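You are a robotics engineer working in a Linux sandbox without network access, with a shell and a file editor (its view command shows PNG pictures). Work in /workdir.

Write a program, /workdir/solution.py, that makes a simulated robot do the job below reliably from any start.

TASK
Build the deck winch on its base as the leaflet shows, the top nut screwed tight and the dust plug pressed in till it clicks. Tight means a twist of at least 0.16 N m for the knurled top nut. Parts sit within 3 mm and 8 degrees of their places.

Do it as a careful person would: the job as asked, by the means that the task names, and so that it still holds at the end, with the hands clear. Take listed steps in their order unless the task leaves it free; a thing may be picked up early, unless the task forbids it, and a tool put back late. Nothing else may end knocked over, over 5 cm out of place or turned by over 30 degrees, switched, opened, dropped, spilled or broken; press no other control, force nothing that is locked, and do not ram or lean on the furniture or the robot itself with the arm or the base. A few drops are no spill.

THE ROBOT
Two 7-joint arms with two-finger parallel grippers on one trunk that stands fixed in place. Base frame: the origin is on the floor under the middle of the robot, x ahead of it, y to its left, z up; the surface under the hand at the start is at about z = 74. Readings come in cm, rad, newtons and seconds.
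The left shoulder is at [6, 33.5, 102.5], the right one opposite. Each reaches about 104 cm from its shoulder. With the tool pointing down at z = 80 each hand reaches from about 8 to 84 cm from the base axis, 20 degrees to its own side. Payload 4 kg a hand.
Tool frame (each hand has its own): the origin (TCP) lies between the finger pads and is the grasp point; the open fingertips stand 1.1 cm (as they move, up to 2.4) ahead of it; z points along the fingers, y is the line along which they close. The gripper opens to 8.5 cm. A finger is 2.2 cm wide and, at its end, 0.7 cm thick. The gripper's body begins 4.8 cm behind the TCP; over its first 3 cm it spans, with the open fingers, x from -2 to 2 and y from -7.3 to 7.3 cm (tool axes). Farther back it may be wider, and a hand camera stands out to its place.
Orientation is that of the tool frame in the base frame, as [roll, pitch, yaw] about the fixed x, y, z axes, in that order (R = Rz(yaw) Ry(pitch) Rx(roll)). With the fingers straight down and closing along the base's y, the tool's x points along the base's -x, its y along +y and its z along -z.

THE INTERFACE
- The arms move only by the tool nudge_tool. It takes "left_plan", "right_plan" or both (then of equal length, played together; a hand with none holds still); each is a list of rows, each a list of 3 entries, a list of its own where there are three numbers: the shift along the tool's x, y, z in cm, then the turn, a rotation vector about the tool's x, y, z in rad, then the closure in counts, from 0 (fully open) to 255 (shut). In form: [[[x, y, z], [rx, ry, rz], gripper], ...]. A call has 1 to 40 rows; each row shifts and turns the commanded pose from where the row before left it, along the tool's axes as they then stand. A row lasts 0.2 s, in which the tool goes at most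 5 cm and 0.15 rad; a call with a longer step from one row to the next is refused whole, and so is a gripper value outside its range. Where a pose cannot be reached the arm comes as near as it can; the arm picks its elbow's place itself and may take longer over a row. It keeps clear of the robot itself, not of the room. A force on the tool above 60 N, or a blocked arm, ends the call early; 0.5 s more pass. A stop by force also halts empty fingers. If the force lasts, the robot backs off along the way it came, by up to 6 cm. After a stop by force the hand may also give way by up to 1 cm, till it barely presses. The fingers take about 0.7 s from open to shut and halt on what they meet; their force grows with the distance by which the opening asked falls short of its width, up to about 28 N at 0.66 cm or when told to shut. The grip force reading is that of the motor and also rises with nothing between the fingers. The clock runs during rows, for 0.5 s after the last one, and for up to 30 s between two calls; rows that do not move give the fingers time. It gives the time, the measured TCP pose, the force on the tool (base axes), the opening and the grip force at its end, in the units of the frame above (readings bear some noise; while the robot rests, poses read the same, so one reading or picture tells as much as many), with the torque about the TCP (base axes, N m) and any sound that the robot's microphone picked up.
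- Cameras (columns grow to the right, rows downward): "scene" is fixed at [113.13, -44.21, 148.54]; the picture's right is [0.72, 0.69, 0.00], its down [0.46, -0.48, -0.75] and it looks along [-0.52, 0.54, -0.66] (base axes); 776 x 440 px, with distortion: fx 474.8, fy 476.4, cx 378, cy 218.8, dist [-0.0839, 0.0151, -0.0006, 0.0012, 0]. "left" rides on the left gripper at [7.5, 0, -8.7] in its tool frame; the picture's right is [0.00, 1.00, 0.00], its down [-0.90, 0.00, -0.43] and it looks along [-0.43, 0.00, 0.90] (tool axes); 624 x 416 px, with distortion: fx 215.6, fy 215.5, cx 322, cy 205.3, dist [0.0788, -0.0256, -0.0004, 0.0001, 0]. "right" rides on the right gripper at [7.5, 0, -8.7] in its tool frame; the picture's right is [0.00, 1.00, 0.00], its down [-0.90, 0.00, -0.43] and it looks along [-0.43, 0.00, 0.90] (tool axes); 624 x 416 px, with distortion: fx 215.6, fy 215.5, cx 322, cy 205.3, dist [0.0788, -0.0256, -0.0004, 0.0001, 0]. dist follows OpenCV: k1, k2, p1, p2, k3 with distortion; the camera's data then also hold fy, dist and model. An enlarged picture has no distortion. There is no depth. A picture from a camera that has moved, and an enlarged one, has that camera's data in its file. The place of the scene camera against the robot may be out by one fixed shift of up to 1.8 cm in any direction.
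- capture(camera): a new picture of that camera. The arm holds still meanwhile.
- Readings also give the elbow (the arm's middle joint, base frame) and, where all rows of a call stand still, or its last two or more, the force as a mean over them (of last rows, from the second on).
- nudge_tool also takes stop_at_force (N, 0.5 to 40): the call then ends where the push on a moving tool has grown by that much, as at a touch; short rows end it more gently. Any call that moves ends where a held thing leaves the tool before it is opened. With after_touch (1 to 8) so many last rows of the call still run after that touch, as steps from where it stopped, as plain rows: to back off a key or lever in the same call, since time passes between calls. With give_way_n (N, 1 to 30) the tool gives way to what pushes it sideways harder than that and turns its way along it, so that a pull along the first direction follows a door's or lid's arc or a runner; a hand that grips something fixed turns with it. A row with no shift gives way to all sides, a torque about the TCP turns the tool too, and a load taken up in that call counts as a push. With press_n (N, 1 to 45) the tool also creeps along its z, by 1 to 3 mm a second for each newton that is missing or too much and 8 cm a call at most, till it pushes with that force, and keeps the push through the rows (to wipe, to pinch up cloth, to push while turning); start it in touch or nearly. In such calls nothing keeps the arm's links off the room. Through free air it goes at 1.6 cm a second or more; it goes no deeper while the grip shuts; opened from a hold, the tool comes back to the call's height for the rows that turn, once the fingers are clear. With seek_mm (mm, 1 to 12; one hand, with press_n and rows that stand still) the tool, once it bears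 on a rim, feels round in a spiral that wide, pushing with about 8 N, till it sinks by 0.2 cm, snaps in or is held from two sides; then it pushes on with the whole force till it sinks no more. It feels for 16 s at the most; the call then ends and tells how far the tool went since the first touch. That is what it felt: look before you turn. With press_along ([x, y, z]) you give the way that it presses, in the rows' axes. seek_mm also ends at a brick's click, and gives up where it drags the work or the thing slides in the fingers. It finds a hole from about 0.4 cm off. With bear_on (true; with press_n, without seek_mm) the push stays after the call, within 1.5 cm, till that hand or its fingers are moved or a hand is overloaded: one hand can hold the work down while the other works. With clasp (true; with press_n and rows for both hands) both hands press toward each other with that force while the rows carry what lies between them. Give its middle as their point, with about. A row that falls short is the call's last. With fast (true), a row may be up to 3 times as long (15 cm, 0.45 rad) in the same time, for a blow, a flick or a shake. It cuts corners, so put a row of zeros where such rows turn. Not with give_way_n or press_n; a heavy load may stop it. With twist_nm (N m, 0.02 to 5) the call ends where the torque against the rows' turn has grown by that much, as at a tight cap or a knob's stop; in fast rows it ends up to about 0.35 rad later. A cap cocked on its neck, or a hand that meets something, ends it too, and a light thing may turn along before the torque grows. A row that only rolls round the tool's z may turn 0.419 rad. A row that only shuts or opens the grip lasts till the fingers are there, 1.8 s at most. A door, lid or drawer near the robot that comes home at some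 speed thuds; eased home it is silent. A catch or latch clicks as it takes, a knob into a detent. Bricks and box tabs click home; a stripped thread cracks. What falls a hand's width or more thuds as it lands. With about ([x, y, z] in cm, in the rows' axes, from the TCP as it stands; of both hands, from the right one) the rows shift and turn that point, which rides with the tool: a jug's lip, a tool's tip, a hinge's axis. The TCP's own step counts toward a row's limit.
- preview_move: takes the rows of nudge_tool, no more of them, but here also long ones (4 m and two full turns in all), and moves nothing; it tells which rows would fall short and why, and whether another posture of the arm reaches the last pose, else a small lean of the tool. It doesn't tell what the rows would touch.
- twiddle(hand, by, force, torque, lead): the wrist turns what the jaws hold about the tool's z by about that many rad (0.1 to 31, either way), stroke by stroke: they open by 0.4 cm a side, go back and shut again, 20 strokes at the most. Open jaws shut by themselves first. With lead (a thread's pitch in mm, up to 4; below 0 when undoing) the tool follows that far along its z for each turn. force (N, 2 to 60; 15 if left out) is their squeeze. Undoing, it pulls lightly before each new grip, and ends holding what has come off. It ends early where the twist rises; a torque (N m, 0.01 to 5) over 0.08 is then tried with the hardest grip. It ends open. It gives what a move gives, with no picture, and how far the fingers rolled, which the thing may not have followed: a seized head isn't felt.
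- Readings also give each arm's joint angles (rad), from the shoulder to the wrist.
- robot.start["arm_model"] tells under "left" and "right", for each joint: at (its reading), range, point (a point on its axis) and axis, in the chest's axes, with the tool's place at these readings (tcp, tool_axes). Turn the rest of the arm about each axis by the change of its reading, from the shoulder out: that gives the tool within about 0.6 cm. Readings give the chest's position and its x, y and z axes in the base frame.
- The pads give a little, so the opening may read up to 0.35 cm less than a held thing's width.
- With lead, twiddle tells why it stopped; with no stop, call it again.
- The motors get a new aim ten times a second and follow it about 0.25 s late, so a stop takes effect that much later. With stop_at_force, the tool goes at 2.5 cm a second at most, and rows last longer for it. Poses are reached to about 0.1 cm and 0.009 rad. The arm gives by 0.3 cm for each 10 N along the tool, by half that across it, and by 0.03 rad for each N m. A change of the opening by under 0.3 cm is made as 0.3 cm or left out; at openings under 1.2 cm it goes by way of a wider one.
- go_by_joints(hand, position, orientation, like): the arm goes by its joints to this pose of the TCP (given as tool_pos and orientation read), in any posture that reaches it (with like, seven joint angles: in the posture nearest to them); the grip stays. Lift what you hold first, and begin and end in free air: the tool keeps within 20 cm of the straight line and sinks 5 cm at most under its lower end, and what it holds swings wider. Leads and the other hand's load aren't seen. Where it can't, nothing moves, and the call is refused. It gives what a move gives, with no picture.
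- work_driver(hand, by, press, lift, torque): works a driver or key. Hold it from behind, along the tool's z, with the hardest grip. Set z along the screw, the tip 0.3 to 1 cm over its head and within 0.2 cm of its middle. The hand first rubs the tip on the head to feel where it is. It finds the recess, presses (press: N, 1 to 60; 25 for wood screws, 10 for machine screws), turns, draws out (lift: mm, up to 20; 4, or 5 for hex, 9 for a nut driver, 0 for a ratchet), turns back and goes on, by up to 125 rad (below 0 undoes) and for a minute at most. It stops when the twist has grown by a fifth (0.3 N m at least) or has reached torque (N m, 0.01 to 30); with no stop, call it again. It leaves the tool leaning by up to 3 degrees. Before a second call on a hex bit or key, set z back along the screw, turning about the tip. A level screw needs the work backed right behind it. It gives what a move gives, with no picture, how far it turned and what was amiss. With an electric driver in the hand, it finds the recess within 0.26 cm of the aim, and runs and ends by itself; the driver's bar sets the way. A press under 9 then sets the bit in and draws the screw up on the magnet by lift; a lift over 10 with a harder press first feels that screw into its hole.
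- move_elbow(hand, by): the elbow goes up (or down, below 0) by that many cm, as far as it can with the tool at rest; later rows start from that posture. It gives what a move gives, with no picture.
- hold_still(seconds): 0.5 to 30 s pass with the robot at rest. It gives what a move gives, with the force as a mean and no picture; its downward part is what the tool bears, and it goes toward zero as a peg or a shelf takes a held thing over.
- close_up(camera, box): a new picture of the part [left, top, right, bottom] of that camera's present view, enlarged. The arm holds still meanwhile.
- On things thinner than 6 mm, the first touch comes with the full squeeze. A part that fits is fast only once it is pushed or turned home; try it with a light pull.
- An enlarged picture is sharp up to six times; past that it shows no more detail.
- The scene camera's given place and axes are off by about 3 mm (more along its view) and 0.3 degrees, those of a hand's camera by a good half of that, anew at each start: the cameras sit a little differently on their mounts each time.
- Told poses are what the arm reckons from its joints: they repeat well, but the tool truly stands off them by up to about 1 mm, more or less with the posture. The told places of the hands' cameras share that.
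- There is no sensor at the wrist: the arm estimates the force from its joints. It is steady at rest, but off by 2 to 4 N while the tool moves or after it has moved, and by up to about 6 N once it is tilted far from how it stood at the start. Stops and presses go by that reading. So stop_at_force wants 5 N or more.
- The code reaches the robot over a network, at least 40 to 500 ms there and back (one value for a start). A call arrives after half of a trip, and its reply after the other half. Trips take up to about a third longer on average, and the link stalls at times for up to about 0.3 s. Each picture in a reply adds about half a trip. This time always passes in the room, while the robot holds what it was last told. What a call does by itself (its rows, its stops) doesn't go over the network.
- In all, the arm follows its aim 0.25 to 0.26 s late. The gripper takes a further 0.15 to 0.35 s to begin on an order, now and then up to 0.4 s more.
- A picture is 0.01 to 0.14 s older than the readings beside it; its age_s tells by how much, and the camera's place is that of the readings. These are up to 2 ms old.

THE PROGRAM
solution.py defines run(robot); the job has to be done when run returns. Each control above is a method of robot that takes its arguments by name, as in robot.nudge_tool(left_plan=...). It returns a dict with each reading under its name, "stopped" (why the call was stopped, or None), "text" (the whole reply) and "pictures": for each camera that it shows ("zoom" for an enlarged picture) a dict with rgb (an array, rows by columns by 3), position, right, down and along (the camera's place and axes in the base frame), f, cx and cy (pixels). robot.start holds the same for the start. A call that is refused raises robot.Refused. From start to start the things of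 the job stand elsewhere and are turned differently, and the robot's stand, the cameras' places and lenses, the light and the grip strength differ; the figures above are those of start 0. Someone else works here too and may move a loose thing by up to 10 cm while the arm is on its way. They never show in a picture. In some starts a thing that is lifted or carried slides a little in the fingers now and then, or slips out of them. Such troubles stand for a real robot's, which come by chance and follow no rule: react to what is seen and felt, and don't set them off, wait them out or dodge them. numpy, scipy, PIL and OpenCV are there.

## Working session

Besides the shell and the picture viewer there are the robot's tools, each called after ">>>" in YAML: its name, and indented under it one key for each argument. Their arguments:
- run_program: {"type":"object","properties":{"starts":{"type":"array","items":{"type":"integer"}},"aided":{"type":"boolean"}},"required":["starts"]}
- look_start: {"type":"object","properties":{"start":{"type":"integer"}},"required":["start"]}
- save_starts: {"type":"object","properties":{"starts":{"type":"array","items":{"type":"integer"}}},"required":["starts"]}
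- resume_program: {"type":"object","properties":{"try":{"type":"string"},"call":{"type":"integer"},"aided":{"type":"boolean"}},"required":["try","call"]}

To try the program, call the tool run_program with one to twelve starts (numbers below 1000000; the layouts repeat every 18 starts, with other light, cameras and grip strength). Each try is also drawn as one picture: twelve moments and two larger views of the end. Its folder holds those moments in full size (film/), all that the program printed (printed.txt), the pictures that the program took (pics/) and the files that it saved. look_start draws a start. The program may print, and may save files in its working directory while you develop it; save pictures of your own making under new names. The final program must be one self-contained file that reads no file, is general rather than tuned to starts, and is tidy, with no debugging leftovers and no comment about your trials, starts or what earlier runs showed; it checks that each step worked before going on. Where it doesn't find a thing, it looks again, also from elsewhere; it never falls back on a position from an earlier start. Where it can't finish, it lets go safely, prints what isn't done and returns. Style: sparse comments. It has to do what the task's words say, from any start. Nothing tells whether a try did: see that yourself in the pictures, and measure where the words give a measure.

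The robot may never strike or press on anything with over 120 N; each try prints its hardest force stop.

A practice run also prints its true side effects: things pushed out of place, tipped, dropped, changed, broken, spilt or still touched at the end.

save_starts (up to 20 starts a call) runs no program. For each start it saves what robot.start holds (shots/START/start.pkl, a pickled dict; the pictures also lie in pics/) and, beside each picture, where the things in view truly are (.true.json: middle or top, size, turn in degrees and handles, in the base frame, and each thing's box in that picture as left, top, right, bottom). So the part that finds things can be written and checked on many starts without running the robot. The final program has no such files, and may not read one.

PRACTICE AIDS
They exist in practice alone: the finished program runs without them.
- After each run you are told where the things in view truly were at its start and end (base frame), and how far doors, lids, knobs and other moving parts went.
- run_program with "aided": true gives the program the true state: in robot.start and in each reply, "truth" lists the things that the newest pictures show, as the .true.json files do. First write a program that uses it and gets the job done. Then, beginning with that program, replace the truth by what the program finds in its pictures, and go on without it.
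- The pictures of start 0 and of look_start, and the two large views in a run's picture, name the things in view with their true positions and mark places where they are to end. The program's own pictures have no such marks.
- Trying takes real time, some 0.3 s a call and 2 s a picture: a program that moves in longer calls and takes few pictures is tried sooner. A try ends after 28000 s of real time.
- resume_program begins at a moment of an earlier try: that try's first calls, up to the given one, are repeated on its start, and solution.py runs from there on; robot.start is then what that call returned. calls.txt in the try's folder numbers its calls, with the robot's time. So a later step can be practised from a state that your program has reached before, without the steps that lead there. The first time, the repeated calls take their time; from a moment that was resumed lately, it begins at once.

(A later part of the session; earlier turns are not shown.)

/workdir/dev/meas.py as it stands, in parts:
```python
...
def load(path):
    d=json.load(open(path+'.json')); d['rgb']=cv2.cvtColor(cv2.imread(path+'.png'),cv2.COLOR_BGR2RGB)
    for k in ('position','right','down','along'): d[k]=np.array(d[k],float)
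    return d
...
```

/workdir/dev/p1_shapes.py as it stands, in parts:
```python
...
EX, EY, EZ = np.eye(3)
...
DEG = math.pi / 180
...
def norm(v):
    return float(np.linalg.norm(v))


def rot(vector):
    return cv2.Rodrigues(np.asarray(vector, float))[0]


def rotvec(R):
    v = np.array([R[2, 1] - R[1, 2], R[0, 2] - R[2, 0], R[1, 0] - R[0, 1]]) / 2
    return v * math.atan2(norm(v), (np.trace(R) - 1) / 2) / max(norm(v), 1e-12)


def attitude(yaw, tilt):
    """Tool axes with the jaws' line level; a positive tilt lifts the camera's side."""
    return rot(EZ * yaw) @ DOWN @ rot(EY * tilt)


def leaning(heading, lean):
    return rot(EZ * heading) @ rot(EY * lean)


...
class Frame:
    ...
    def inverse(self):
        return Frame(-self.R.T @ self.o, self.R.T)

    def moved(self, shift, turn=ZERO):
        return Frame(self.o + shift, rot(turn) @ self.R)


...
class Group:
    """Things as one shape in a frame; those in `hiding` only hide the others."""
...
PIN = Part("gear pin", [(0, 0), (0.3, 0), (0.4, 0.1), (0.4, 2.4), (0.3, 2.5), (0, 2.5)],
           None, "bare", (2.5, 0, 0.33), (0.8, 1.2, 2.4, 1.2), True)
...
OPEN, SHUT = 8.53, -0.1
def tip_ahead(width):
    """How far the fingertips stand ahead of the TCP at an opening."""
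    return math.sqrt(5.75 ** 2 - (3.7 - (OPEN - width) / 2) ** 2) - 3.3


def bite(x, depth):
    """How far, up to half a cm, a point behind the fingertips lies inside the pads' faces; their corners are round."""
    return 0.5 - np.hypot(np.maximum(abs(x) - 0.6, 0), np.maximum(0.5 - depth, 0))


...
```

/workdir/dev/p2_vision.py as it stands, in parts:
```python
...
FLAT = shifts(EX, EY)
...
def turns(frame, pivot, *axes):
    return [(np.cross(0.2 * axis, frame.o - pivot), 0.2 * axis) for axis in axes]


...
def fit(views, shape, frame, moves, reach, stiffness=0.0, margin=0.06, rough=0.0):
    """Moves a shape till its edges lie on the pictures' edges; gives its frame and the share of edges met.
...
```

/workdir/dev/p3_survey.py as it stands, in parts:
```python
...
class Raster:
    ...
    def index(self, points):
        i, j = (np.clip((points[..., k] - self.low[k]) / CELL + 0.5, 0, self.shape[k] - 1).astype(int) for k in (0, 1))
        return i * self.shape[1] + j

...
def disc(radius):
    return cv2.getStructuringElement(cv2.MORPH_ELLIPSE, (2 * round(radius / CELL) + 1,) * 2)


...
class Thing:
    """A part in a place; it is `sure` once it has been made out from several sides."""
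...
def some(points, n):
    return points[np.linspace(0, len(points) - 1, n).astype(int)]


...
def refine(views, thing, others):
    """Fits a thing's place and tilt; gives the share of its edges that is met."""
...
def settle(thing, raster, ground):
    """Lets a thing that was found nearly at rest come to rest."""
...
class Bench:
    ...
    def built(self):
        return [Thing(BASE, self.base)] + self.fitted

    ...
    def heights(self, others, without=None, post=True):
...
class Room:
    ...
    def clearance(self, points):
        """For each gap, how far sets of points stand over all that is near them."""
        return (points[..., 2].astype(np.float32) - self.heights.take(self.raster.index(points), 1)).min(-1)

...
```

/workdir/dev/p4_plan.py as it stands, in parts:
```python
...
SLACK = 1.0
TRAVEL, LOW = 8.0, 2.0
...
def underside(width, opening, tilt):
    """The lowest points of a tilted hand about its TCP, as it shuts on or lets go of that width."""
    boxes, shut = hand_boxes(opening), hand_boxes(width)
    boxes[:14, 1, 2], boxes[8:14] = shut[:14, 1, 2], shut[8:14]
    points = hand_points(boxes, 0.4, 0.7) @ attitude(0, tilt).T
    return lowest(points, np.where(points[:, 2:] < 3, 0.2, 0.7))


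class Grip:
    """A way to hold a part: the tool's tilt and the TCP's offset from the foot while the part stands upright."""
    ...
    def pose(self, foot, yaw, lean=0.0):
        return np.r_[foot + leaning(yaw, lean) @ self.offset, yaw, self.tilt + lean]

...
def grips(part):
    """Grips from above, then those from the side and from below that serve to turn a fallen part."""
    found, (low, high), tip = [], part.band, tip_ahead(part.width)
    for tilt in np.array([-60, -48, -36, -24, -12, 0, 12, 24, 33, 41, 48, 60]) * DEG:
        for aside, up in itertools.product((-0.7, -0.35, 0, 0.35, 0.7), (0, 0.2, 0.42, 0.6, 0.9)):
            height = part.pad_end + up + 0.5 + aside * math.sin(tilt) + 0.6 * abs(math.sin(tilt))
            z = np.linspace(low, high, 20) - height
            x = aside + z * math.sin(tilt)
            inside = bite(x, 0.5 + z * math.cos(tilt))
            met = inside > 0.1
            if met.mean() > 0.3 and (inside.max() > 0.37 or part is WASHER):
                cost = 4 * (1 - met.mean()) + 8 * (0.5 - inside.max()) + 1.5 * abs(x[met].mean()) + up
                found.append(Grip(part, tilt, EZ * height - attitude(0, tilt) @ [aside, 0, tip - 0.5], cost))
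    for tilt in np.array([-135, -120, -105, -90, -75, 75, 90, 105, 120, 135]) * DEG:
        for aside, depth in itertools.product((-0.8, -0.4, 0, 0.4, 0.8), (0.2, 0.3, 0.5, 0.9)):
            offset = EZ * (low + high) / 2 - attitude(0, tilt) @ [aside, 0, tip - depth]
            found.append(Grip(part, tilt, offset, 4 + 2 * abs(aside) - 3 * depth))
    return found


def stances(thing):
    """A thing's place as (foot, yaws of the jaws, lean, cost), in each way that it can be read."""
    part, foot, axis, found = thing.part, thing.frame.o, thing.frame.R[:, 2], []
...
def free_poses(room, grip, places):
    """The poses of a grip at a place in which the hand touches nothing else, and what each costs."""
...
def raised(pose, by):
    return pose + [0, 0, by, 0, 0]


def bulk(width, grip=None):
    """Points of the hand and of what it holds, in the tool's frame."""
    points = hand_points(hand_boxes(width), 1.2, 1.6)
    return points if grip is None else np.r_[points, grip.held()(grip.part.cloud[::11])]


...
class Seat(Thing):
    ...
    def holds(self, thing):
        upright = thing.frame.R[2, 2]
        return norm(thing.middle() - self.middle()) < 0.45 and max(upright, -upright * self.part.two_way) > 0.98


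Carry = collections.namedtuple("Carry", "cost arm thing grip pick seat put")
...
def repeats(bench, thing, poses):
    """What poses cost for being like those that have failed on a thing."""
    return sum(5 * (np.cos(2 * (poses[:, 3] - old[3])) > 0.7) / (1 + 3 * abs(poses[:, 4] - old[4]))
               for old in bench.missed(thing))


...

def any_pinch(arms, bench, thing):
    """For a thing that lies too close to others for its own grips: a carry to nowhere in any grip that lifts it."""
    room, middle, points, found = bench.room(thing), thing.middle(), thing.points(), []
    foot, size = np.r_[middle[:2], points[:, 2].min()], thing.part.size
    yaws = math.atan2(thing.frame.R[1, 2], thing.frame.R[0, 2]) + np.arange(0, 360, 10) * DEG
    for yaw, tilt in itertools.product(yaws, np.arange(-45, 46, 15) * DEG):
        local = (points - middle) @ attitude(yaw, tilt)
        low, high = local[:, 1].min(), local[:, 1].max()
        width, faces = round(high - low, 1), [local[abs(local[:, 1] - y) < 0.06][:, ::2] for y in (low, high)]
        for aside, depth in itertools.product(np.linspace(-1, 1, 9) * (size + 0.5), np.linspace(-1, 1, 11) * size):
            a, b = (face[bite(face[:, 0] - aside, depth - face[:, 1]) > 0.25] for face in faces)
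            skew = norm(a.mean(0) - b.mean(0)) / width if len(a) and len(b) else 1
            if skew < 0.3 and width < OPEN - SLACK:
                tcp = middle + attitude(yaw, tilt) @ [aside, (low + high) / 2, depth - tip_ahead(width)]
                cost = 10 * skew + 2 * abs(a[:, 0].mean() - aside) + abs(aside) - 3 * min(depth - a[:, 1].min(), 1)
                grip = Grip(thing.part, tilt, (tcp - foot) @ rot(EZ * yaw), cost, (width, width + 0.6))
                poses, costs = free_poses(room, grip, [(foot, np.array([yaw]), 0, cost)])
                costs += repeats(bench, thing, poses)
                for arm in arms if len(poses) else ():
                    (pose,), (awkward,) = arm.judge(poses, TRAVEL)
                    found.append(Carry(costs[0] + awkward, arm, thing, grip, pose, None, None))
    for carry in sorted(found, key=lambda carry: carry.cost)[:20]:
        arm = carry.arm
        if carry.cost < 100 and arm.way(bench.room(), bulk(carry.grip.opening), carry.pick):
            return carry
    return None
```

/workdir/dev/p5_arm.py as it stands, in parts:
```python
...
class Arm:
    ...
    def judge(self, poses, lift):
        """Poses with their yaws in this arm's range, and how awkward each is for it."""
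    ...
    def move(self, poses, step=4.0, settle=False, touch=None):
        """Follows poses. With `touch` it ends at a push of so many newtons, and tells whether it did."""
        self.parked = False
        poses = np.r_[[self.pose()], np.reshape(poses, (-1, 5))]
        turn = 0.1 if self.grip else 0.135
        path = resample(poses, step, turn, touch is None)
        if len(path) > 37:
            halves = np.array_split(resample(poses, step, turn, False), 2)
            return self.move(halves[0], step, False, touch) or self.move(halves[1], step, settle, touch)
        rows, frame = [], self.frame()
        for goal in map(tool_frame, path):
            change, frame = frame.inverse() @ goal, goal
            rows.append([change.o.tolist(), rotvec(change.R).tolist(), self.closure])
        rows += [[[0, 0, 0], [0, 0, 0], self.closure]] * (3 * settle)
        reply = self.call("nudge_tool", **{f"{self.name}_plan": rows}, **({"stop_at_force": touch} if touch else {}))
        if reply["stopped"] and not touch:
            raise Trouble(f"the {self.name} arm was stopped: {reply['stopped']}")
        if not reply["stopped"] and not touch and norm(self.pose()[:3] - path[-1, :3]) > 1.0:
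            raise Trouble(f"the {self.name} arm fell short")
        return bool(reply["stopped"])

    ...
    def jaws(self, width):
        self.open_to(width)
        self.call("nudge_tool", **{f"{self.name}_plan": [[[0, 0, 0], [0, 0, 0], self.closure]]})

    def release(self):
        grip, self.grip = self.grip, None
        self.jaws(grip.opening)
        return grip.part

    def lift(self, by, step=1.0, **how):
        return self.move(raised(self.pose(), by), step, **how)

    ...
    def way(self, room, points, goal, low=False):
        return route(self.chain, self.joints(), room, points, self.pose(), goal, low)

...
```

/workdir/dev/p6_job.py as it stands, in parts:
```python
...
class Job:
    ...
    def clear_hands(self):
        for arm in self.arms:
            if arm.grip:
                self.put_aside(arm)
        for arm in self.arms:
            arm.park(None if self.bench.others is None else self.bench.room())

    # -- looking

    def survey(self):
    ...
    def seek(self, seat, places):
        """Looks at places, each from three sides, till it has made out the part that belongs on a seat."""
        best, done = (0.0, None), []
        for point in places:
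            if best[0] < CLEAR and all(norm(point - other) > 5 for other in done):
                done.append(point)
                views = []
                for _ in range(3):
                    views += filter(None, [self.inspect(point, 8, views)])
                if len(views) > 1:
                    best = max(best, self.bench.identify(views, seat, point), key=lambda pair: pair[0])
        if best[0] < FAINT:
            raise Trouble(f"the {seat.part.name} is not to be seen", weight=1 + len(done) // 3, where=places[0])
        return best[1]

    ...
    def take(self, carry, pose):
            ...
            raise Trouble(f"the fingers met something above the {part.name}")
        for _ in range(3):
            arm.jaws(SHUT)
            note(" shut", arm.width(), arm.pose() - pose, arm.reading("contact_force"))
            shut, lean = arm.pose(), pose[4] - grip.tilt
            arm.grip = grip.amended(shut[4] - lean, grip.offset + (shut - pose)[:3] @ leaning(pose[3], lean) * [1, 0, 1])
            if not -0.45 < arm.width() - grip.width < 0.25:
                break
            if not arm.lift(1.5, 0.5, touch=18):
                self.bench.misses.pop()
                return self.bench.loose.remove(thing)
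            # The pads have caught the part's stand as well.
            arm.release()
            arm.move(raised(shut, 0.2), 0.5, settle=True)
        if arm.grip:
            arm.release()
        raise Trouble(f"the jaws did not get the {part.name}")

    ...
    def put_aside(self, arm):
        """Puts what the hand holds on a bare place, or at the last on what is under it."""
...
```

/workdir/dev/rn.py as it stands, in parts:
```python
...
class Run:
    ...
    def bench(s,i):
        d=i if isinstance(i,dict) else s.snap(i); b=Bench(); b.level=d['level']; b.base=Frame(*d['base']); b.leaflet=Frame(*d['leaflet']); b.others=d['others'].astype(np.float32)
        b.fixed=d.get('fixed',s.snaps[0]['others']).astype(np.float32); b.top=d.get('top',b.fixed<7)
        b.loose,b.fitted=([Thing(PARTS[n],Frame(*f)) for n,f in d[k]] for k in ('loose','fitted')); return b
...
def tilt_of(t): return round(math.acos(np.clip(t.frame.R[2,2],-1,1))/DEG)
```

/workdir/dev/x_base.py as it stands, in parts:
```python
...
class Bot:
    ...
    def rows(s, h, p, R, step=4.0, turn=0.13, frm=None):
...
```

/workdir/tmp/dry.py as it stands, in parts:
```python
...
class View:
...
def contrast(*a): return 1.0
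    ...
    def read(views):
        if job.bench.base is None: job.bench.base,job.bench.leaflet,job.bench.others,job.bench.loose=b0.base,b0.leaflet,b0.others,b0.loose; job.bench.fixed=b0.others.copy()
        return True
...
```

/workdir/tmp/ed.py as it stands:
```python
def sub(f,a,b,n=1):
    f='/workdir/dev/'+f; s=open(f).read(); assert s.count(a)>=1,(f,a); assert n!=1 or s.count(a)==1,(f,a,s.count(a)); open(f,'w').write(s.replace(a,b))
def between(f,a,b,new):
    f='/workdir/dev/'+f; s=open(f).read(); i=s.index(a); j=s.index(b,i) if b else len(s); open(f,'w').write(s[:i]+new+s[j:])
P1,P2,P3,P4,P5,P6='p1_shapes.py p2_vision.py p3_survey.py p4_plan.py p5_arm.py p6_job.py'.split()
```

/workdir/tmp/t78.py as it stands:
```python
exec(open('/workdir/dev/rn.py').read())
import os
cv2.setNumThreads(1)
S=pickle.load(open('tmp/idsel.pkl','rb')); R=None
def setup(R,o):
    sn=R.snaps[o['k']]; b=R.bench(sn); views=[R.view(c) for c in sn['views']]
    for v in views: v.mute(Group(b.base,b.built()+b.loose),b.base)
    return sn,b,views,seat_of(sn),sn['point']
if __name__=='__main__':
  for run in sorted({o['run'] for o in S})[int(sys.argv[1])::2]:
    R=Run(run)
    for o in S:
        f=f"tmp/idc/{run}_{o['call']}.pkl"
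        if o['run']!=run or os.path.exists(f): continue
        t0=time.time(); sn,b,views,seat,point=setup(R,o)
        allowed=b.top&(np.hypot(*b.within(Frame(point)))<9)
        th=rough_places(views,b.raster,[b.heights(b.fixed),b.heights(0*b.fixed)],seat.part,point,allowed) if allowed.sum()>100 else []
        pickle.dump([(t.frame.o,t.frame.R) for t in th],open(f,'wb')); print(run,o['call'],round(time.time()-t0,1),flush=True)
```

View /workdir/tmp/a.png

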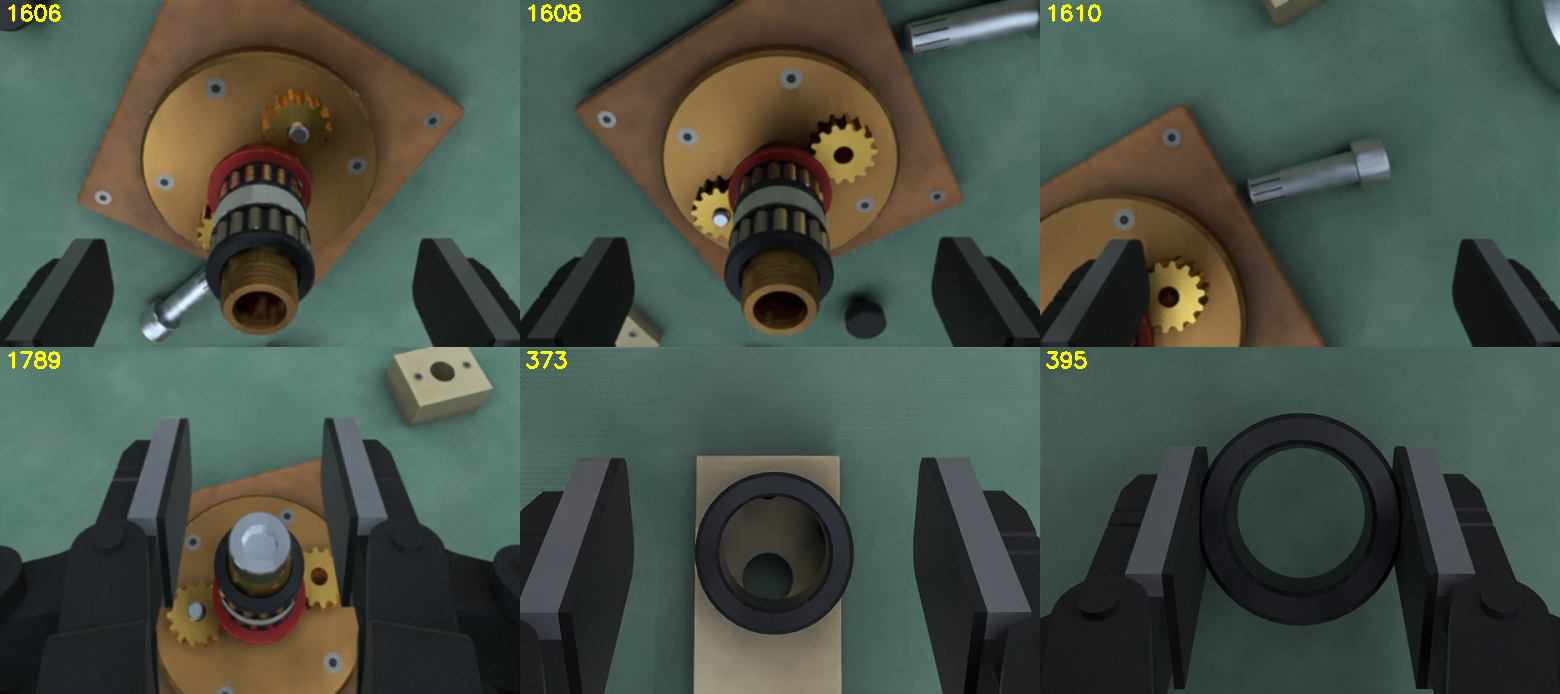

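```bash
cd /workdir; awk '{n=substr($1,2)+0; if (n>=456 && n<=900) print}' runs/026_start52/notes.txt | grep -vE "survey|elbow|hold|base" | cut -c1-175 | head -48; echo; awk '{n=substr($1,2)+0; if (n>=1159 && n<=1300) print}' runs/026_start50/notes.txt | grep -vE "survey|elbow" | cut -c1-170 | head -16;  awk '{n=substr($1,2)+0; if (n>=1879 && n<=2400) print}' runs/026_start50/notes.txt | grep -vE "survey|elbow" | grep -E "> 0.[1-9]|take|look|TROU|shut|\[(4[6-9]|5[01])\. (1[4-9])" | cut -c1-170 | head -20; wc -l tmp/o0.txt tmp/o1.txt
```

```text
[456] TROUBLE induced drop [68.03  6.95 94.02]
[491] identify drum at [68.  7. 77.] -> 0.05 [68.04  6.93 80.26] 2 true [((49.4, 19.6, 78.0), 115)]
[499] identify drum at [53. 19. 75.] -> 0.06 [50.42 20.75 78.5 ] 150 true [((49.4, 19.6, 78.0), 115), ((49.3, 22.5, 78.0), 114), ((50.9, 23.6, 78.2), 122)]
[507] identify drum at [46.  4. 75.] -> 0.07 [45.1   2.04 81.06] 147 true [((50.9, 23.6, 78.2), 122)]
[515] identify drum at [62.  1. 76.] -> 0.00 [62.12  0.66 79.05] 163 true [((50.9, 23.6, 78.2), 122)]
[522] identify drum at [62. 13. 76.] -> 0.02 [57.71 20.07 80.34] 161 true [((50.9, 23.6, 78.2), 122)]
[529] identify drum at [74.  1. 76.] -> 0.03 [72.33 -8.17 77.83] 147 true [((50.9, 23.6, 78.2), 122)]
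[537] identify drum at [74. 13. 76.] -> 0.00 [73.6  13.93 79.56] 168 true [((50.9, 23.6, 78.2), 122)]
[545] identify drum at [58. 22. 75.] -> 0.19 [50.93 23.69 78.49] 129 true [((50.9, 23.6, 78.2), 122), ((50.8, 23.6, 78.2), 122)]
[545] TROUBLE the drum cannot be taken None
[579] identify drum at [68.  7. 77.] -> 0.05 [68.03  7.18 80.21] 3 true [((50.8, 23.6, 78.2), 122)]
[587] identify drum at [59. 22. 75.] -> 0.27 [50.88 23.65 78.42] 122 true [((50.8, 23.6, 78.2), 122)]
[587] take drum left [50.88 23.65 78.42] cost 6.34 grip [0.81 0.   5.18] 105.00 pick [135.58 -17.47] put [52.6   8.9  80.19] [90. 15.] 
[589]  look [ 0.11 -0.06  0.  ] 1.63 0.38
[591]  down [ 0.06 -0.11  5.68  0.   -0.  ] True [0.4, -1.1, 4.4] deeper 0
[591] TROUBLE the fingers met something above the drum None
[629] identify drum at [68.  7. 77.] -> 0.00 [62.26 13.68 78.8 ] 169 true [((48.1, 19.0, 78.0), 114)]
[636] identify drum at [50. 18. 75.] -> 0.09 [48.17 18.71 78.29] 104 true [((48.1, 19.0, 78.0), 114)]
[644] identify drum at [46.  4. 75.] -> 0.11 [44.83  8.04 80.9 ] 132 true [((48.1, 19.0, 78.0), 114)]
[653] identify drum at [ 56. -14.  75.] -> 0.03 [ 54.91 -14.27  78.59] 167 true [((48.1, 19.0, 78.0), 114)]
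[659] identify drum at [62.  1. 76.] -> 0.00 [67.8   0.46 86.93] 154 true [((48.1, 19.0, 78.0), 114)]
[668] identify drum at [62. 13. 76.] -> 0.01 [58.5  21.03 78.63] 166 true [((48.1, 19.0, 78.0), 114)]
[675] identify drum at [74.  1. 76.] -> 0.04 [73.34 -6.39 78.48] 152 true [((48.1, 19.0, 78.0), 114)]
[683] identify drum at [74. 13. 76.] -> 0.00 [68.94 13.89 80.77] 135 true [((48.1, 19.0, 78.0), 114)]
[691] identify drum at [58. 22. 75.] -> 0.02 [49.55 18.97 77.75] 167 true [((48.1, 19.0, 78.0), 114)]
[700] identify drum at [ 75. -15.  75.] -> 0.03 [75.43 -9.56 77.8 ] 165 true [((48.1, 19.0, 78.0), 114)]
[708] identify drum at [45. 19. 75.] -> 0.11 [48.02 18.85 78.37] 118 true [((48.1, 19.0, 78.0), 114)]
[717] identify drum at [78.  7. 75.] -> 0.00 [74.25 11.64 79.26] 163 true [((48.1, 19.0, 78.0), 114)]
[724] identify drum at [58.  7. 75.] -> 0.00 [49.41  5.14 78.09] 167 true [((48.1, 19.0, 78.0), 114)]
[724] take drum left [48.02 18.85 78.37] cost 2.30 grip [1.02 0.   5.95] 105.00 pick [174.91 -13.37] put [52.6  13.08 80.4 ] [270.  15.] 
[726]  look [ 0.17 -0.24  0.  ] 2.05 0.26
[728]  down [-0.11  0.06 -0.05 -0.   -0.  ] False [-1.2, -0.5, 3.0] deeper 0
[729]  shut 5.68 [-0.11  0.01 -0.07 -0.   -0.  ] [1.4, -0.5, 2.1]
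[736]  set down [-0.03  0.03 -0.2 ] [-0.9, -0.2, -0.3]
[738] take drum left [52.57 10.63 79.38] cost 2.32 grip [-0.61  0.    6.62] -48.00 pick [90. 42.] put [67.65  6.54 83.5 ] [ 45. -48.] direct
[741]  look [0.72 0.23 0.  ] 0.51 0.12
[749] identify drum at [53. 11. 79.] -> 0.38 [52.51 11.94 78.14] 115 true [((52.4, 11.9, 78.0), 114)]
[749] take drum left [52.51 11.94 78.14] cost 3.18 grip [-0.91  0.    6.67] -60.00 pick [90.48 55.01] put [67.44  6.33 83.54] [ 45. -60.] direct
[751]  look [-0.03  0.02  0.  ] 1.10 0.48
[753]  down [-0.04  0.13 -0.05  0.    0.  ] False [-0.8, -0.4, 2.3] deeper 0
[754]  shut 5.60 [-0.01  0.14 -0.03  0.    0.  ] [-1.2, -0.3, 1.9]
[762]  sink [ 0.05 -0.06  0.  ] False [-0.7, 0.3, 4.2] 5.60
[765]  check [0.16 0.06 0.03] 0.58 0.52
[765] take top nut left [46.63 29.75 74.78] cost 1.30 grip [0.35 0.   2.54] 12.00 pick [90. 12.] put [67.99  7.31 87.11] [105.  12.] direct
[768]  look [0.08 0.08 0.  ] 0.65 0.71
[770]  down [0.01 0.04 0.04 0.   0.  ] False [-1.0, -1.2, 1.4] deeper 0
[771]  shut 4.32 [0.03 0.04 0.05 0.   0.  ] [-0.3, -1.0, 1.4]
[778]  sink [-0.16 -0.05  0.05] True [-1.1, 0.4, 1.8] 4.32

[1159] TROUBLE induced drop [68.11 11.87 94.15]
[1195] identify drum at [68. 12. 77.] -> 0.05 [67.87 11.79 80.18] 2 true [((53.7, 22.0, 77.5), 180)]
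[1203] identify drum at [55. 24. 75.] -> 0.29 [53.67 22.   77.51] 180 true [((53.7, 22.0, 77.5), 180)]
[1203] take drum right [53.67 22.   77.51] cost 7.36 grip [-0.51  0.    5.  ] -120.00 pick [-75.  60.] put [ 51.4  -14.27  79.85] [-270.  -30.] 
[1207]  look [-0.09  0.01  0.  ] 0.28 0.86
[1209]  down [0.02 0.05 5.83 0.   0.  ] True [-0.2, 1.9, -0.7] deeper 0
[1209] TROUBLE the fingers met something above the drum None
[1246] identify drum at [68. 12. 77.] -> 0.05 [67.99 12.03 80.14] 0 true [((53.7, 22.0, 77.5), 180)]
[1254] identify drum at [55. 24. 75.] -> 0.07 [53.1  22.17 78.41] 154 true [((53.7, 22.0, 77.5), 180)]
[1260] identify drum at [52. -9. 75.] -> 0.02 [48.11 -3.25 80.32] 142 true [((53.7, 22.0, 77.5), 180)]
[1269] identify drum at [ 68. -19.  75.] -> 0.04 [ 75.59 -14.97  78.9 ] 154 true [((53.7, 22.0, 77.5), 180)]
[1279] identify drum at [74.  6. 76.] -> 0.06 [74.06 -3.98 78.05] 167 true [((53.7, 22.0, 77.5), 180)]
[1287] identify drum at [74. 18. 76.] -> 0.00 [68.31 18.51 80.04] 137 true [((53.7, 22.0, 77.5), 180)]
[1293] identify drum at [62.  6. 76.] -> 0.00 [63.11  1.29 79.03] 158 true [((53.7, 22.0, 77.5), 180)]
[1879] TROUBLE induced drop [67.84 12.21 90.84]
[1907] take dust plug left [49.   17.47 74.94] cost 3.94 grip [-1.83 -0.    3.2 ] -30.00 pick [120. -30.] put PINCH 2.50 
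[1909]  look [ 0.26 -0.72  0.  ] 1.28 0.08
[1916] identify dust plug at [49. 17. 75.] -> 0.15 [49.56 17.55 74.94] 180 true []
[1916] take dust plug left [49.56 17.55 74.94] cost 1.55 grip [0.   0.   2.56] 0.00 pick [204.48   0.  ] put PINCH 2.50 
[1919]  look [ 0.68 -0.67  0.  ] 0.58 0.09
[1927] identify dust plug at [50. 18. 75.] -> 0.08 [49.59 17.57 74.94] 180 true []
[1927] TROUBLE the dust plug is not to be seen [49.56 17.55 74.94]
[1962] identify dust plug at [50. 18. 75.] -> 0.10 [49.57 17.61 74.94] 180 true []
[2069] take dust plug left [49.57 17.61 74.94] cost 6.13 grip [0.   0.   2.56] 0.00 pick [204.28   0.  ] put PINCH 2.50 
[2071]  look [-0.8   0.55  0.  ] 2.71 0.12
[2079] identify dust plug at [50. 18. 75.] -> 0.07 [53.44 21.97 75.09] 32 true []
[2079] TROUBLE the dust plug is not to be seen [49.57 17.61 74.94]
[2114] identify dust plug at [50. 18. 75.] -> 0.07 [53.71 22.18 75.08] 24 true []
[2205] identify dust plug at [40. 18. 75.] -> 0.18 [48.77 17.19 75.5 ] 130 true []
[2205] take dust plug left [48.77 17.19 75.5 ] cost 10.94 grip [ 1.21  0.   -0.42] 135.00 pick [177.48   4.45] put [54.    5.12 76.5 ] [90. 45.] 
[2207]  look [-0.57  0.7   0.  ] 7.19 0.11
[2214] identify dust plug at [49. 17. 75.] -> 0.07 [49.58 17.64 74.94] 180 true []
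[2214] TROUBLE the dust plug is not to be seen [48.77 17.19 75.5 ]
[2249] identify dust plug at [50. 18. 75.] -> 0.07 [53.63 21.93 75.08] 23 true []
  27 tmp/o0.txt
  28 tmp/o1.txt
  55 total
```

```bash
cd /workdir; awk '{n=substr($1,2)+0; if (n>=1057 && n<=1500) print}' runs/026_start57/notes.txt | grep -vE "survey|elbow" | grep -E "> 0.[1-9]|take|look|TROU|shut|sink|check" | cut -c1-170 | head -20; awk '{n=substr($1,2)+0; if (n>=546 && n<=650) print}' runs/026_start57/notes.txt | grep -vE "survey|elbow" | cut -c1-170 | head -5;  for p in "52 120 200" "56 128 200"; do set -- $p; echo == $1; awk -v a=$2 -v b=$3 '{n=substr($1,2)+0; if (n>=a && n<=b) print}' runs/026_start$1/notes.txt | grep -vE "elbow|survey" | cut -c1-200; done
```

```text
[1058] TROUBLE induced drop [ 62.8  -11.31  93.96]
[1109] identify drive shaft at [ 79. -11.  75.] -> 0.38 [ 79.06 -11.26  75.03] 85 true [((79.0, -11.2, 75.0), 85)]
[1109] take drive shaft right [ 79.06 -11.26  75.03] cost 3.70 grip [1.52 0.   5.36] 120.00 pick [-133.16   34.6 ] put [44.8   2.23 76.72] [-90.   34.6] 
[1114]  look [ 0.01 -0.01  0.  ] 1.75 0.49
[1117]  shut 2.11 [-0.04  0.07 -0.04  0.    0.  ] [-1.5, 0.8, 0.8]
[1126] take drive shaft right [44.84  0.18 75.03] cost 2.59 grip [1.49 0.   7.18] 60.00 pick [-90.  -25.4] put [ 62.04 -13.54  87.06] [-90.  60.] direct
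[1129]  look [-0.05  0.1   0.  ] 9.79 0.46
[1136] identify drive shaft at [45.  0. 75.] -> 0.25 [44.84  0.19 75.03] 85 true [((44.8, 0.2, 74.9), 86)]
[1136] take drive shaft right [44.84  0.19 75.03] cost 4.04 grip [-1.49  0.    7.18] -60.00 pick [-269.18   25.4 ] put [ 62.04 -13.54  87.06] [-270.  -60.] direct
[1139]  look [0.01 0.   0.  ] 1.27 0.45
[1142]  shut 2.11 [ 0.04 -0.05  0.14  0.    0.  ] [-1.9, 1.3, -0.5]
[1149]  sink [-0.04  0.03  0.03] False [-0.7, -4.3, 5.7] 2.11
[1152]  check [-0.03  0.35 -0.05] 0.65 0.41
[1158] TROUBLE the drive shaft is not to be seen [ 62.04 -12.05  83.07]
[1194] identify drive shaft at [ 62. -12.  77.] -> 0.14 [ 62.05 -11.99  87.7 ] 180 true [((62.0, -12.0, 83.0), 0)]
[1271] identify drive shaft at [57. -3. 75.] -> 0.10 [56.8   4.91 75.7 ] 111 true [((62.0, -12.0, 83.0), 0)]
[1271] take drive shaft right [ 62.05 -11.99  87.7 ] cost 7.35 grip [-1.67  0.    4.81] -120.00 pick [-120.   60.] put [43.13  0.   76.82] [-180.   -34.6] 
[1274]  look [-0.02  0.01  0.  ] 1.90 0.31
[1277]  shut 2.40 [ 0.05 -0.   -0.01 -0.01  0.  ] [2.6, -1.7, -0.1]
[1281]  shut 2.40 [ 0.09  0.07  0.21 -0.    0.  ] [-0.9, 0.6, 0.2]
[546] DROP roller bearing from [-4.85  4.53  9.86] tip -16.21
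[547] TROUBLE induced drop [ 60.86 -10.74  88.99]
[548]   * nudge_tool None {'heard': 'thud, thud, thud, thud'}
[581] identify roller bearing at [ 62. -12.  77.] -> 0.00 [55.84 -9.19 78.11] 77 true [((65.5, 29.9, 74.9), 0), ((195.7, 38.1, 1.8), 90)]
[589] identify roller bearing at [54. -9. 75.] -> 0.00 [52.77 -8.25 76.75] 15 true [((65.5, 29.9, 74.9), 0), ((195.7, 38.1, 1.8), 90)]
== 52
[120] TROUBLE induced drop [73.51 12.28 80.79]
[156] identify gear at [78. 10. 75.] -> 0.26 [78.06  9.9  75.53] 34 true [((76.7, 7.8, 74.6), 0), ((78.0, 9.9, 75.2), 33)]
[156] take gear left [78.06  9.9  75.53] cost 15.54 grip [1.46 0.   2.21] 60.00 pick [218.23  26.2 ] put [68.07 11.53 78.99] [90. 60.] direct
[158]  look [-0.03  0.    0.  ] 1.39 0.38
[160]  down [ 0.05  0.01  0.06 -0.   -0.  ] False [-0.5, -1.1, 2.0] deeper 0
[161]  shut 0.00 [ 0.02  0.03 -0.    0.01 -0.  ] [0.2, -1.0, 1.3]
[162] TROUBLE the jaws did not get the gear None
[191] take gear left [78.16 16.89 74.68] cost 3.70 grip [-0.39  0.    2.72] -12.00 pick [ 15. -12.] put [68.07 10.46 79.5 ] [270. -12.] direct
[193]  look [-0.16 -0.12  0.  ] 0.19 0.44
[195]  down [-0.01  0.01  0.03 -0.    0.  ] False [-0.7, 0.3, 1.5] deeper 0
[196]  shut 2.72 [-0.01  0.01  0.04 -0.    0.  ] [-0.7, 0.4, 1.6]
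== 56
[128] TROUBLE induced drop [64.32 18.51 81.6 ]
[157] take gear left [61.38 -4.86 74.66] cost 2.54 grip [-0.39  0.    2.72] -12.00 pick [270. -12.] put [68.04 15.46 79.49] [270. -12.] direct
[159]  look [-0.13  0.02  0.  ] 0.23 0.43
[161]  down [-0.05  0.    0.05  0.   -0.  ] False [0.6, -0.1, 0.9] deeper 0
[162]  shut 0.00 [-0.05  0.01  0.05 -0.    0.  ] [0.7, -0.2, -0.4]
[163] TROUBLE the jaws did not get the gear None
[192] take gear left [53.3   1.16 74.66] cost 2.25 grip [-0.39  0.    2.72] -12.00 pick [270. -12.] put [68.04 15.46 79.49] [270. -12.] direct
[194]  look [-0.02  0.06  0.  ] 0.20 0.43
[196]  down [ 0.01 -0.04  0.03  0.   -0.01] False [0.7, -0.7, 0.3] deeper 0
[197]  shut 2.77 [ 0.03 -0.02  0.06 -0.    0.  ] [-0.8, -0.3, -1.0]
```

```bash
cd /workdir; cat tmp/ed.py
cat > tmp/e1.py <<'E'
exec(open('/workdir/tmp/ed.py').read())
sub(P5,'''            change, frame = frame.inverse() @ goal, goal
            rows.append([change.o.tolist(), rotvec(change.R).tolist(), self.closure])
''','''            change = frame.inverse() @ goal
            twist = rotvec(change.R) * 0.148 / max(norm(rotvec(change.R)), 0.148)
            frame = frame @ Frame(change.o, rot(twist))
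            rows.append([change.o.tolist(), twist.tolist(), self.closure])
''')
sub(P6,'''        for arm in self.arms:
            if arm.grip:
                self.put_aside(arm)
''','''        for arm in self.arms:
            try:
                if arm.grip:
                    self.put_aside(arm)
            finally:
                if arm.grip:
                    arm.release()
''')
sub(P6,'''        for _ in range(3):
            arm.jaws(SHUT)''','''        for higher in (0.2, 0.4, 0.6, 0.6):
            arm.jaws(SHUT)''')
sub(P6,'''            if not arm.lift(1.5, 0.5, touch=18):
''','''            if not arm.lift(1.5, 0.5, touch=18) and arm.pose()[2] > shut[2] + 0.7:
''')
sub(P6,"raised(shut, 0.2)","raised(shut, higher)")
sub(P4,'''            found.append(Grip(part, tilt, offset, 4 + 2 * abs(aside) - 3 * depth))
''','''            found.append(Grip(part, tilt, offset, 4 + 2 * abs(aside) - 3 * depth))
    # A lying pin is so low that slanted pads reach it with a corner only.
    for side, tilt, height in itertools.product((-1, 1), (36, 48, 60), (1.6, 1.9, 2.2)) if part is PIN else ():
        offset = [0.19 * side, 0, height] - attitude(0, side * tilt * DEG) @ [0.6 * side, 0, tip - 0.5]
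        found.append(Grip(part, side * tilt * DEG, offset, 5 + height))
''')
E
python3 tmp/e1.py; sleep 240; wc -l tmp/o0.txt tmp/o1.txt; tail -n2 tmp/o0.txt; uptime
```

```text
def sub(f,a,b,n=1):
    f='/workdir/dev/'+f; s=open(f).read(); assert s.count(a)>=1,(f,a); assert n!=1 or s.count(a)==1,(f,a,s.count(a)); open(f,'w').write(s.replace(a,b))
def between(f,a,b,new):
    f='/workdir/dev/'+f; s=open(f).read(); i=s.index(a); j=s.index(b,i) if b else len(s); open(f,'w').write(s[:i]+new+s[j:])
P1,P2,P3,P4,P5,P6='p1_shapes.py p2_vision.py p3_survey.py p4_plan.py p5_arm.py p6_job.py'.split()
  83 tmp/o0.txt
  87 tmp/o1.txt
 170 total
023_start5 756 4.4
023_start5 833 3.9
 00:19:59 up 11:36,  0 users,  load average: 2.04, 1.53, 0.79
```

```bash
cd /workdir; cat > tmp/e2.py <<'E'
exec(open('/workdir/tmp/ed.py').read())
between(P4,'def any_pinch',None,'''def any_pinch(arms, bench, thing):
    """For a thing that lies too close to others for its own grips: a carry to nowhere in any grip that lifts it."""
    room, middle, points, found = bench.room(thing), thing.middle(), thing.points(), []
    foot, size = np.r_[middle[:2], points[:, 2].min()], thing.part.size
    yaws = math.atan2(thing.frame.R[1, 2], thing.frame.R[0, 2]) + np.arange(0, 360, 10) * DEG
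    for yaw, tilt in itertools.product(yaws, np.arange(-45, 46, 15) * DEG):
        R = attitude(yaw, tilt)
        local = (points - middle) @ R
        low, high = local[:, 1].min(), local[:, 1].max()
        width = round(high - low, 1)
        if width > OPEN - SLACK:
            continue
        # Places across the thing, each as deep as two gaps allow and then higher.
        across = np.linspace(-1, 1, 41)[:, None] * (size + 1.2) * [math.cos(yaw), math.sin(yaw), 0]
        places = middle + R @ [0, (low + high) / 2, -tip_ahead(width)] + across
        clear = room.clearance(places[:, None] + underside(width, width + 0.6, round(tilt, 2)) @ rot(EZ * yaw).T)
        rises = np.maximum([[0.07], [0.13]] - clear[:2], -size - 0.5) + np.linspace(0, size, 5)[:, None, None]
        tcps = places + rises[..., None] * EZ
        x, _, z = np.moveaxis((tcps - middle) @ R + EZ * tip_ahead(width), 3, 0)[..., None]
        cost, contacts = np.array([[1.5], [0]]), []
        for face in (some(local[abs(local[:, 1] - y) < 0.06], 60) for y in (low, high)):
            inside = bite(face[:, 0] - x, z - face[:, 2])
            met = np.maximum(inside - 0.25, 1e-6)
            contacts.append(met @ face[:, ::2] / met.sum(3, keepdims=True))
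            cost = cost + 100 * (inside.max(3) < 0.27) - 8 * inside.max(3) - (inside > 0.25).mean(3)
        skew = np.linalg.norm(contacts[0] - contacts[1], axis=3) / width
        cost += 10 * skew + 100 * (skew > 0.3) + abs(contacts[0][..., 0]) + 0.5 * abs(x[..., 0])
        if cost.min() < 50:
            offset = (tcps.reshape(-1, 3)[cost.argmin()] - foot) @ rot(EZ * yaw)
            grip = Grip(thing.part, tilt, offset, cost.min(), (width, width + 0.6))
            poses, costs = free_poses(room, grip, [(foot, np.array([yaw]), 0, grip.cost)])
            costs += repeats(bench, thing, poses)
            for arm in arms if len(poses) else ():
                (pose,), (awkward,) = arm.judge(poses, TRAVEL)
                found.append(Carry(costs[0] + awkward, arm, thing, grip, pose, None, None))
    for carry in sorted(found, key=lambda carry: carry.cost)[:20]:
        arm = carry.arm
        if carry.cost < 100 and arm.way(bench.room(), bulk(carry.grip.opening), carry.pick):
            return carry
    return None
''')
E
python3 tmp/e2.py
cat > tmp/t79.py <<'E'
"""features of the free and the laid variant of every rough candidate -> tmp/idf/*.pkl"""
exec(open('/workdir/tmp/t78.py').read().split("if __name__")[0])
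os.makedirs('tmp/idf',exist_ok=True)
def margin(thing,raster,ground,tol):
    p=thing.points(); t=p[p[:,2]<ground.take(raster.index(p))+tol,:2]
    return cv2.pointPolygonTest(cv2.convexHull(np.float32(t)),tuple(thing.middle()[:2]),True) if len(t)>2 else -9
def feat(b,views,seat,thing,support,G):
    p=thing.points(); built=b.built()
    return dict(o=thing.frame.o,R=thing.frame.R,middle=thing.middle(),tilt=tilt_of(thing),support=support,contrast=contrast(views,thing,built),
        sunk=np.mean(p[:,2]<b.level+b.fixed.take(b.raster.index(p))-0.2),sunk2=np.mean(p[:,2]<G[1].take(b.raster.index(p))-0.2),holds=seat.holds(thing),
        m=[margin(thing,b.raster,G[2],t) for t in (0.12,0.2,0.3)],
        same=any(norm(thing.middle()-t.middle())<0.5 for t in b.loose+[f for f in b.fitted if f.part is thing.part]),
        onfit=any(norm(thing.middle()-t.middle())<0.5 for t in b.fitted))
for run in sorted({o['run'] for o in S})[int(sys.argv[1])::2]:
    R=Run(run)
    for o in S:
        f=f"tmp/idf/{run}_{o['call']}.pkl"
        if o['run']!=run or os.path.exists(f): continue
        t0=time.time(); sn,b,views,seat,point=setup(R,o); part=seat.part; built=b.built()
        G=[b.heights(b.fixed),b.heights(0*b.fixed)]; G.append(cv2.dilate(G[0],disc(0.2)))
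        th=[Thing(part,Frame(*x),True) for x in pickle.load(open(f.replace('idf','idc'),'rb'))]+[Thing(part,seat.frame,True)]*(norm(seat.middle()-point)<9)
        out=[]
        for t in th:
            sup=refine(views,t,built); settle(t,b.raster,G[1]); out.append(dict(feat(b,views,seat,t,sup,G),laid=0))
            (x,y,z),mid=t.frame.R[:,2],t.middle()
            for lean in (0,part.lying,math.pi):
                if abs(math.atan2(math.hypot(x,y),z)-lean)<35*DEG:
                    Rm=leaning(math.atan2(y,x),lean); u=Thing(part,Frame(mid-Rm[:,2]*part.height/2,Rm))
                    drops=[]
                    for g in G[:2]:
                        p=u.points(); low=p[p[:,2]<p[:,2].min()+0.05]; drops.append(np.median(g.take(b.raster.index(low)))-p[:,2].min())
                    d=min(drops,key=abs)
                    if abs(d)<0.9:
                        fr=u.frame.moved(EZ*d); u.frame=fr
                        u.frame,sup=fit(views,Group(fr,[u],built),fr,FLAT+turns(fr,u.middle(),EZ),0.3,20.0,rough=0.06)
                        out.append(dict(feat(b,views,seat,u,sup,G),laid=1))
        pickle.dump(out,open(f,'wb')); print(run,o['call'],round(time.time()-t0,1),flush=True)
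E
sleep 420; wc -l tmp/o0.txt tmp/o1.txt; pgrep -f t78 | wc -l
```

```text
 173 tmp/o0.txt
 171 tmp/o1.txt
 344 total
2
```

```bash
cd /workdir; export OMP_NUM_THREADS=1 OPENBLAS_NUM_THREADS=1; while pgrep -f "python3 tmp/t78" >/dev/null; do sleep 5; done; (python3 tmp/t79.py 0 > tmp/o0.txt 2>&1 &); (python3 tmp/t79.py 1 > tmp/o1.txt 2>&1 &); sleep 100;  wc -l tmp/o0.txt tmp/o1.txt; tail -n3 tmp/o0.txt
```

```text
  41 tmp/o0.txt
  36 tmp/o1.txt
  77 total
026_start55 152 6.7
026_start55 170 6.6
026_start55 218 6.5
```

```bash
cd /workdir; ps aux | grep "tmp/t7" | grep -v grep | cut -c1-150; ls tmp/idc | wc -l; ls tmp/idf | wc -l; head -c 600 tmp/o1.txt | strings | head; cat tmp/mock.py | head -30
```

```text
360
64
exec(open('/workdir/dev/off.py').read())
PARTS={p.name:p for p in COUNTS}
def bench(s):
    d=pickle.load(open('/workdir/tmp/benches.pkl','rb'))[s]; b=Bench(); b.base=Frame(*d['base']); b.leaflet=Frame(*d['leaflet']); b.others=d['others']
    b.loose=[Thing(PARTS[n],Frame(o)) for n,o in d['loose']]; return b
class L:
    def __init__(s,st): s.readings=dict(st)
def put_arm(arm,q):
    f=arm.chain.forward(q)[0]; from scipy.spatial.transform import Rotation as Rot
    r=arm.link.readings; r[arm.name+'_joint angles']=q; r[arm.name+'_tool_pos']=f.o; r[arm.name+'_orientation']=Rot.from_matrix(f.R).as_euler('xyz'); arm.pose()
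def swivel(arm):
    p=arm.chain.forward(arm.joints())[1]; u=(p[5]-p[1])/norm(p[5]-p[1]); e=p[3]-p[1]; e-=u*(e@u); up=EZ-u*u[2]; return round(math.degrees(math.atan2(np.cross(up,e)@u,up@e)))*-arm.side
STEPS=[(PIN,(0,3.1,1.7),1.6),(PIN,(0,-3.1,1.7),1.6),(GEAR,(0,3.1,2.7),2.1),(GEAR,(0,-3.1,2.7),2.1),(WASHER,(0,0,4.3),7.5),(BEARING,(0,0,4.7),7.1),(SPACER,(0,0,6.5),5.3),(BEARING,(0,0,7.7),4.1),(SHAFT,(0,0,5.8),6),(DRUM,(0,0,2.8),10.4),(NUT,(0,0,9.9),3.3),(PLUG,(0,0,11.4),1.8)]
def park(arm): return np.array([42,47*arm.side,106,arm.side*60*DEG,0])
def go(arm,room,pts,goal):
    r=route(arm.chain,arm.joints(),room,pts,arm.pose(),goal)
    if r is None: print('   NO ROUTE',arm.name,arm.pose(),goal); return 0
    put_arm(arm,r[1]); return r[0][:,2].max()
if __name__=='__main__':
  for s in map(int,sys.argv[1:]) if len(sys.argv)>1 else range(18):
    b=bench(s); link=L(pickle.load(open(f'/workdir/shots/{s}/start.pkl','rb'))); arms=[Arm(link,h) for h in SIDE]
    for a in arms: go(a,b.room(),bulk(OPEN),park(a)); a.parked=True
    print('layout',s,b.base.o)
    for part,foot,lift in STEPS:
      seat=Seat(b.base(foot),lift-1,part in (WASHER,BEARING,SPACER))
      for _ in range(3):
        t=time.time(); c=first_carry(arms,b,[th for th in b.loose if th.part is part],seat); t=time.time()-t
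        if not c:
            th=[t for t in b.loose if t.part is part][0]; print('  !!',part.name,th.frame.o,round(t,1))
        else:bash: strings: command not found
```

```bash
cd /workdir; export OMP_NUM_THREADS=1 OPENBLAS_NUM_THREADS=1; for i in $(seq 110); do ps aux | grep -q "[t]mp/t7[89]" || break; sleep 5; done; ls tmp/idc | wc -l; ls tmp/idf | wc -l; ps aux | grep "[t]mp/t7" | wc -l
```

```text
417
383
1
```

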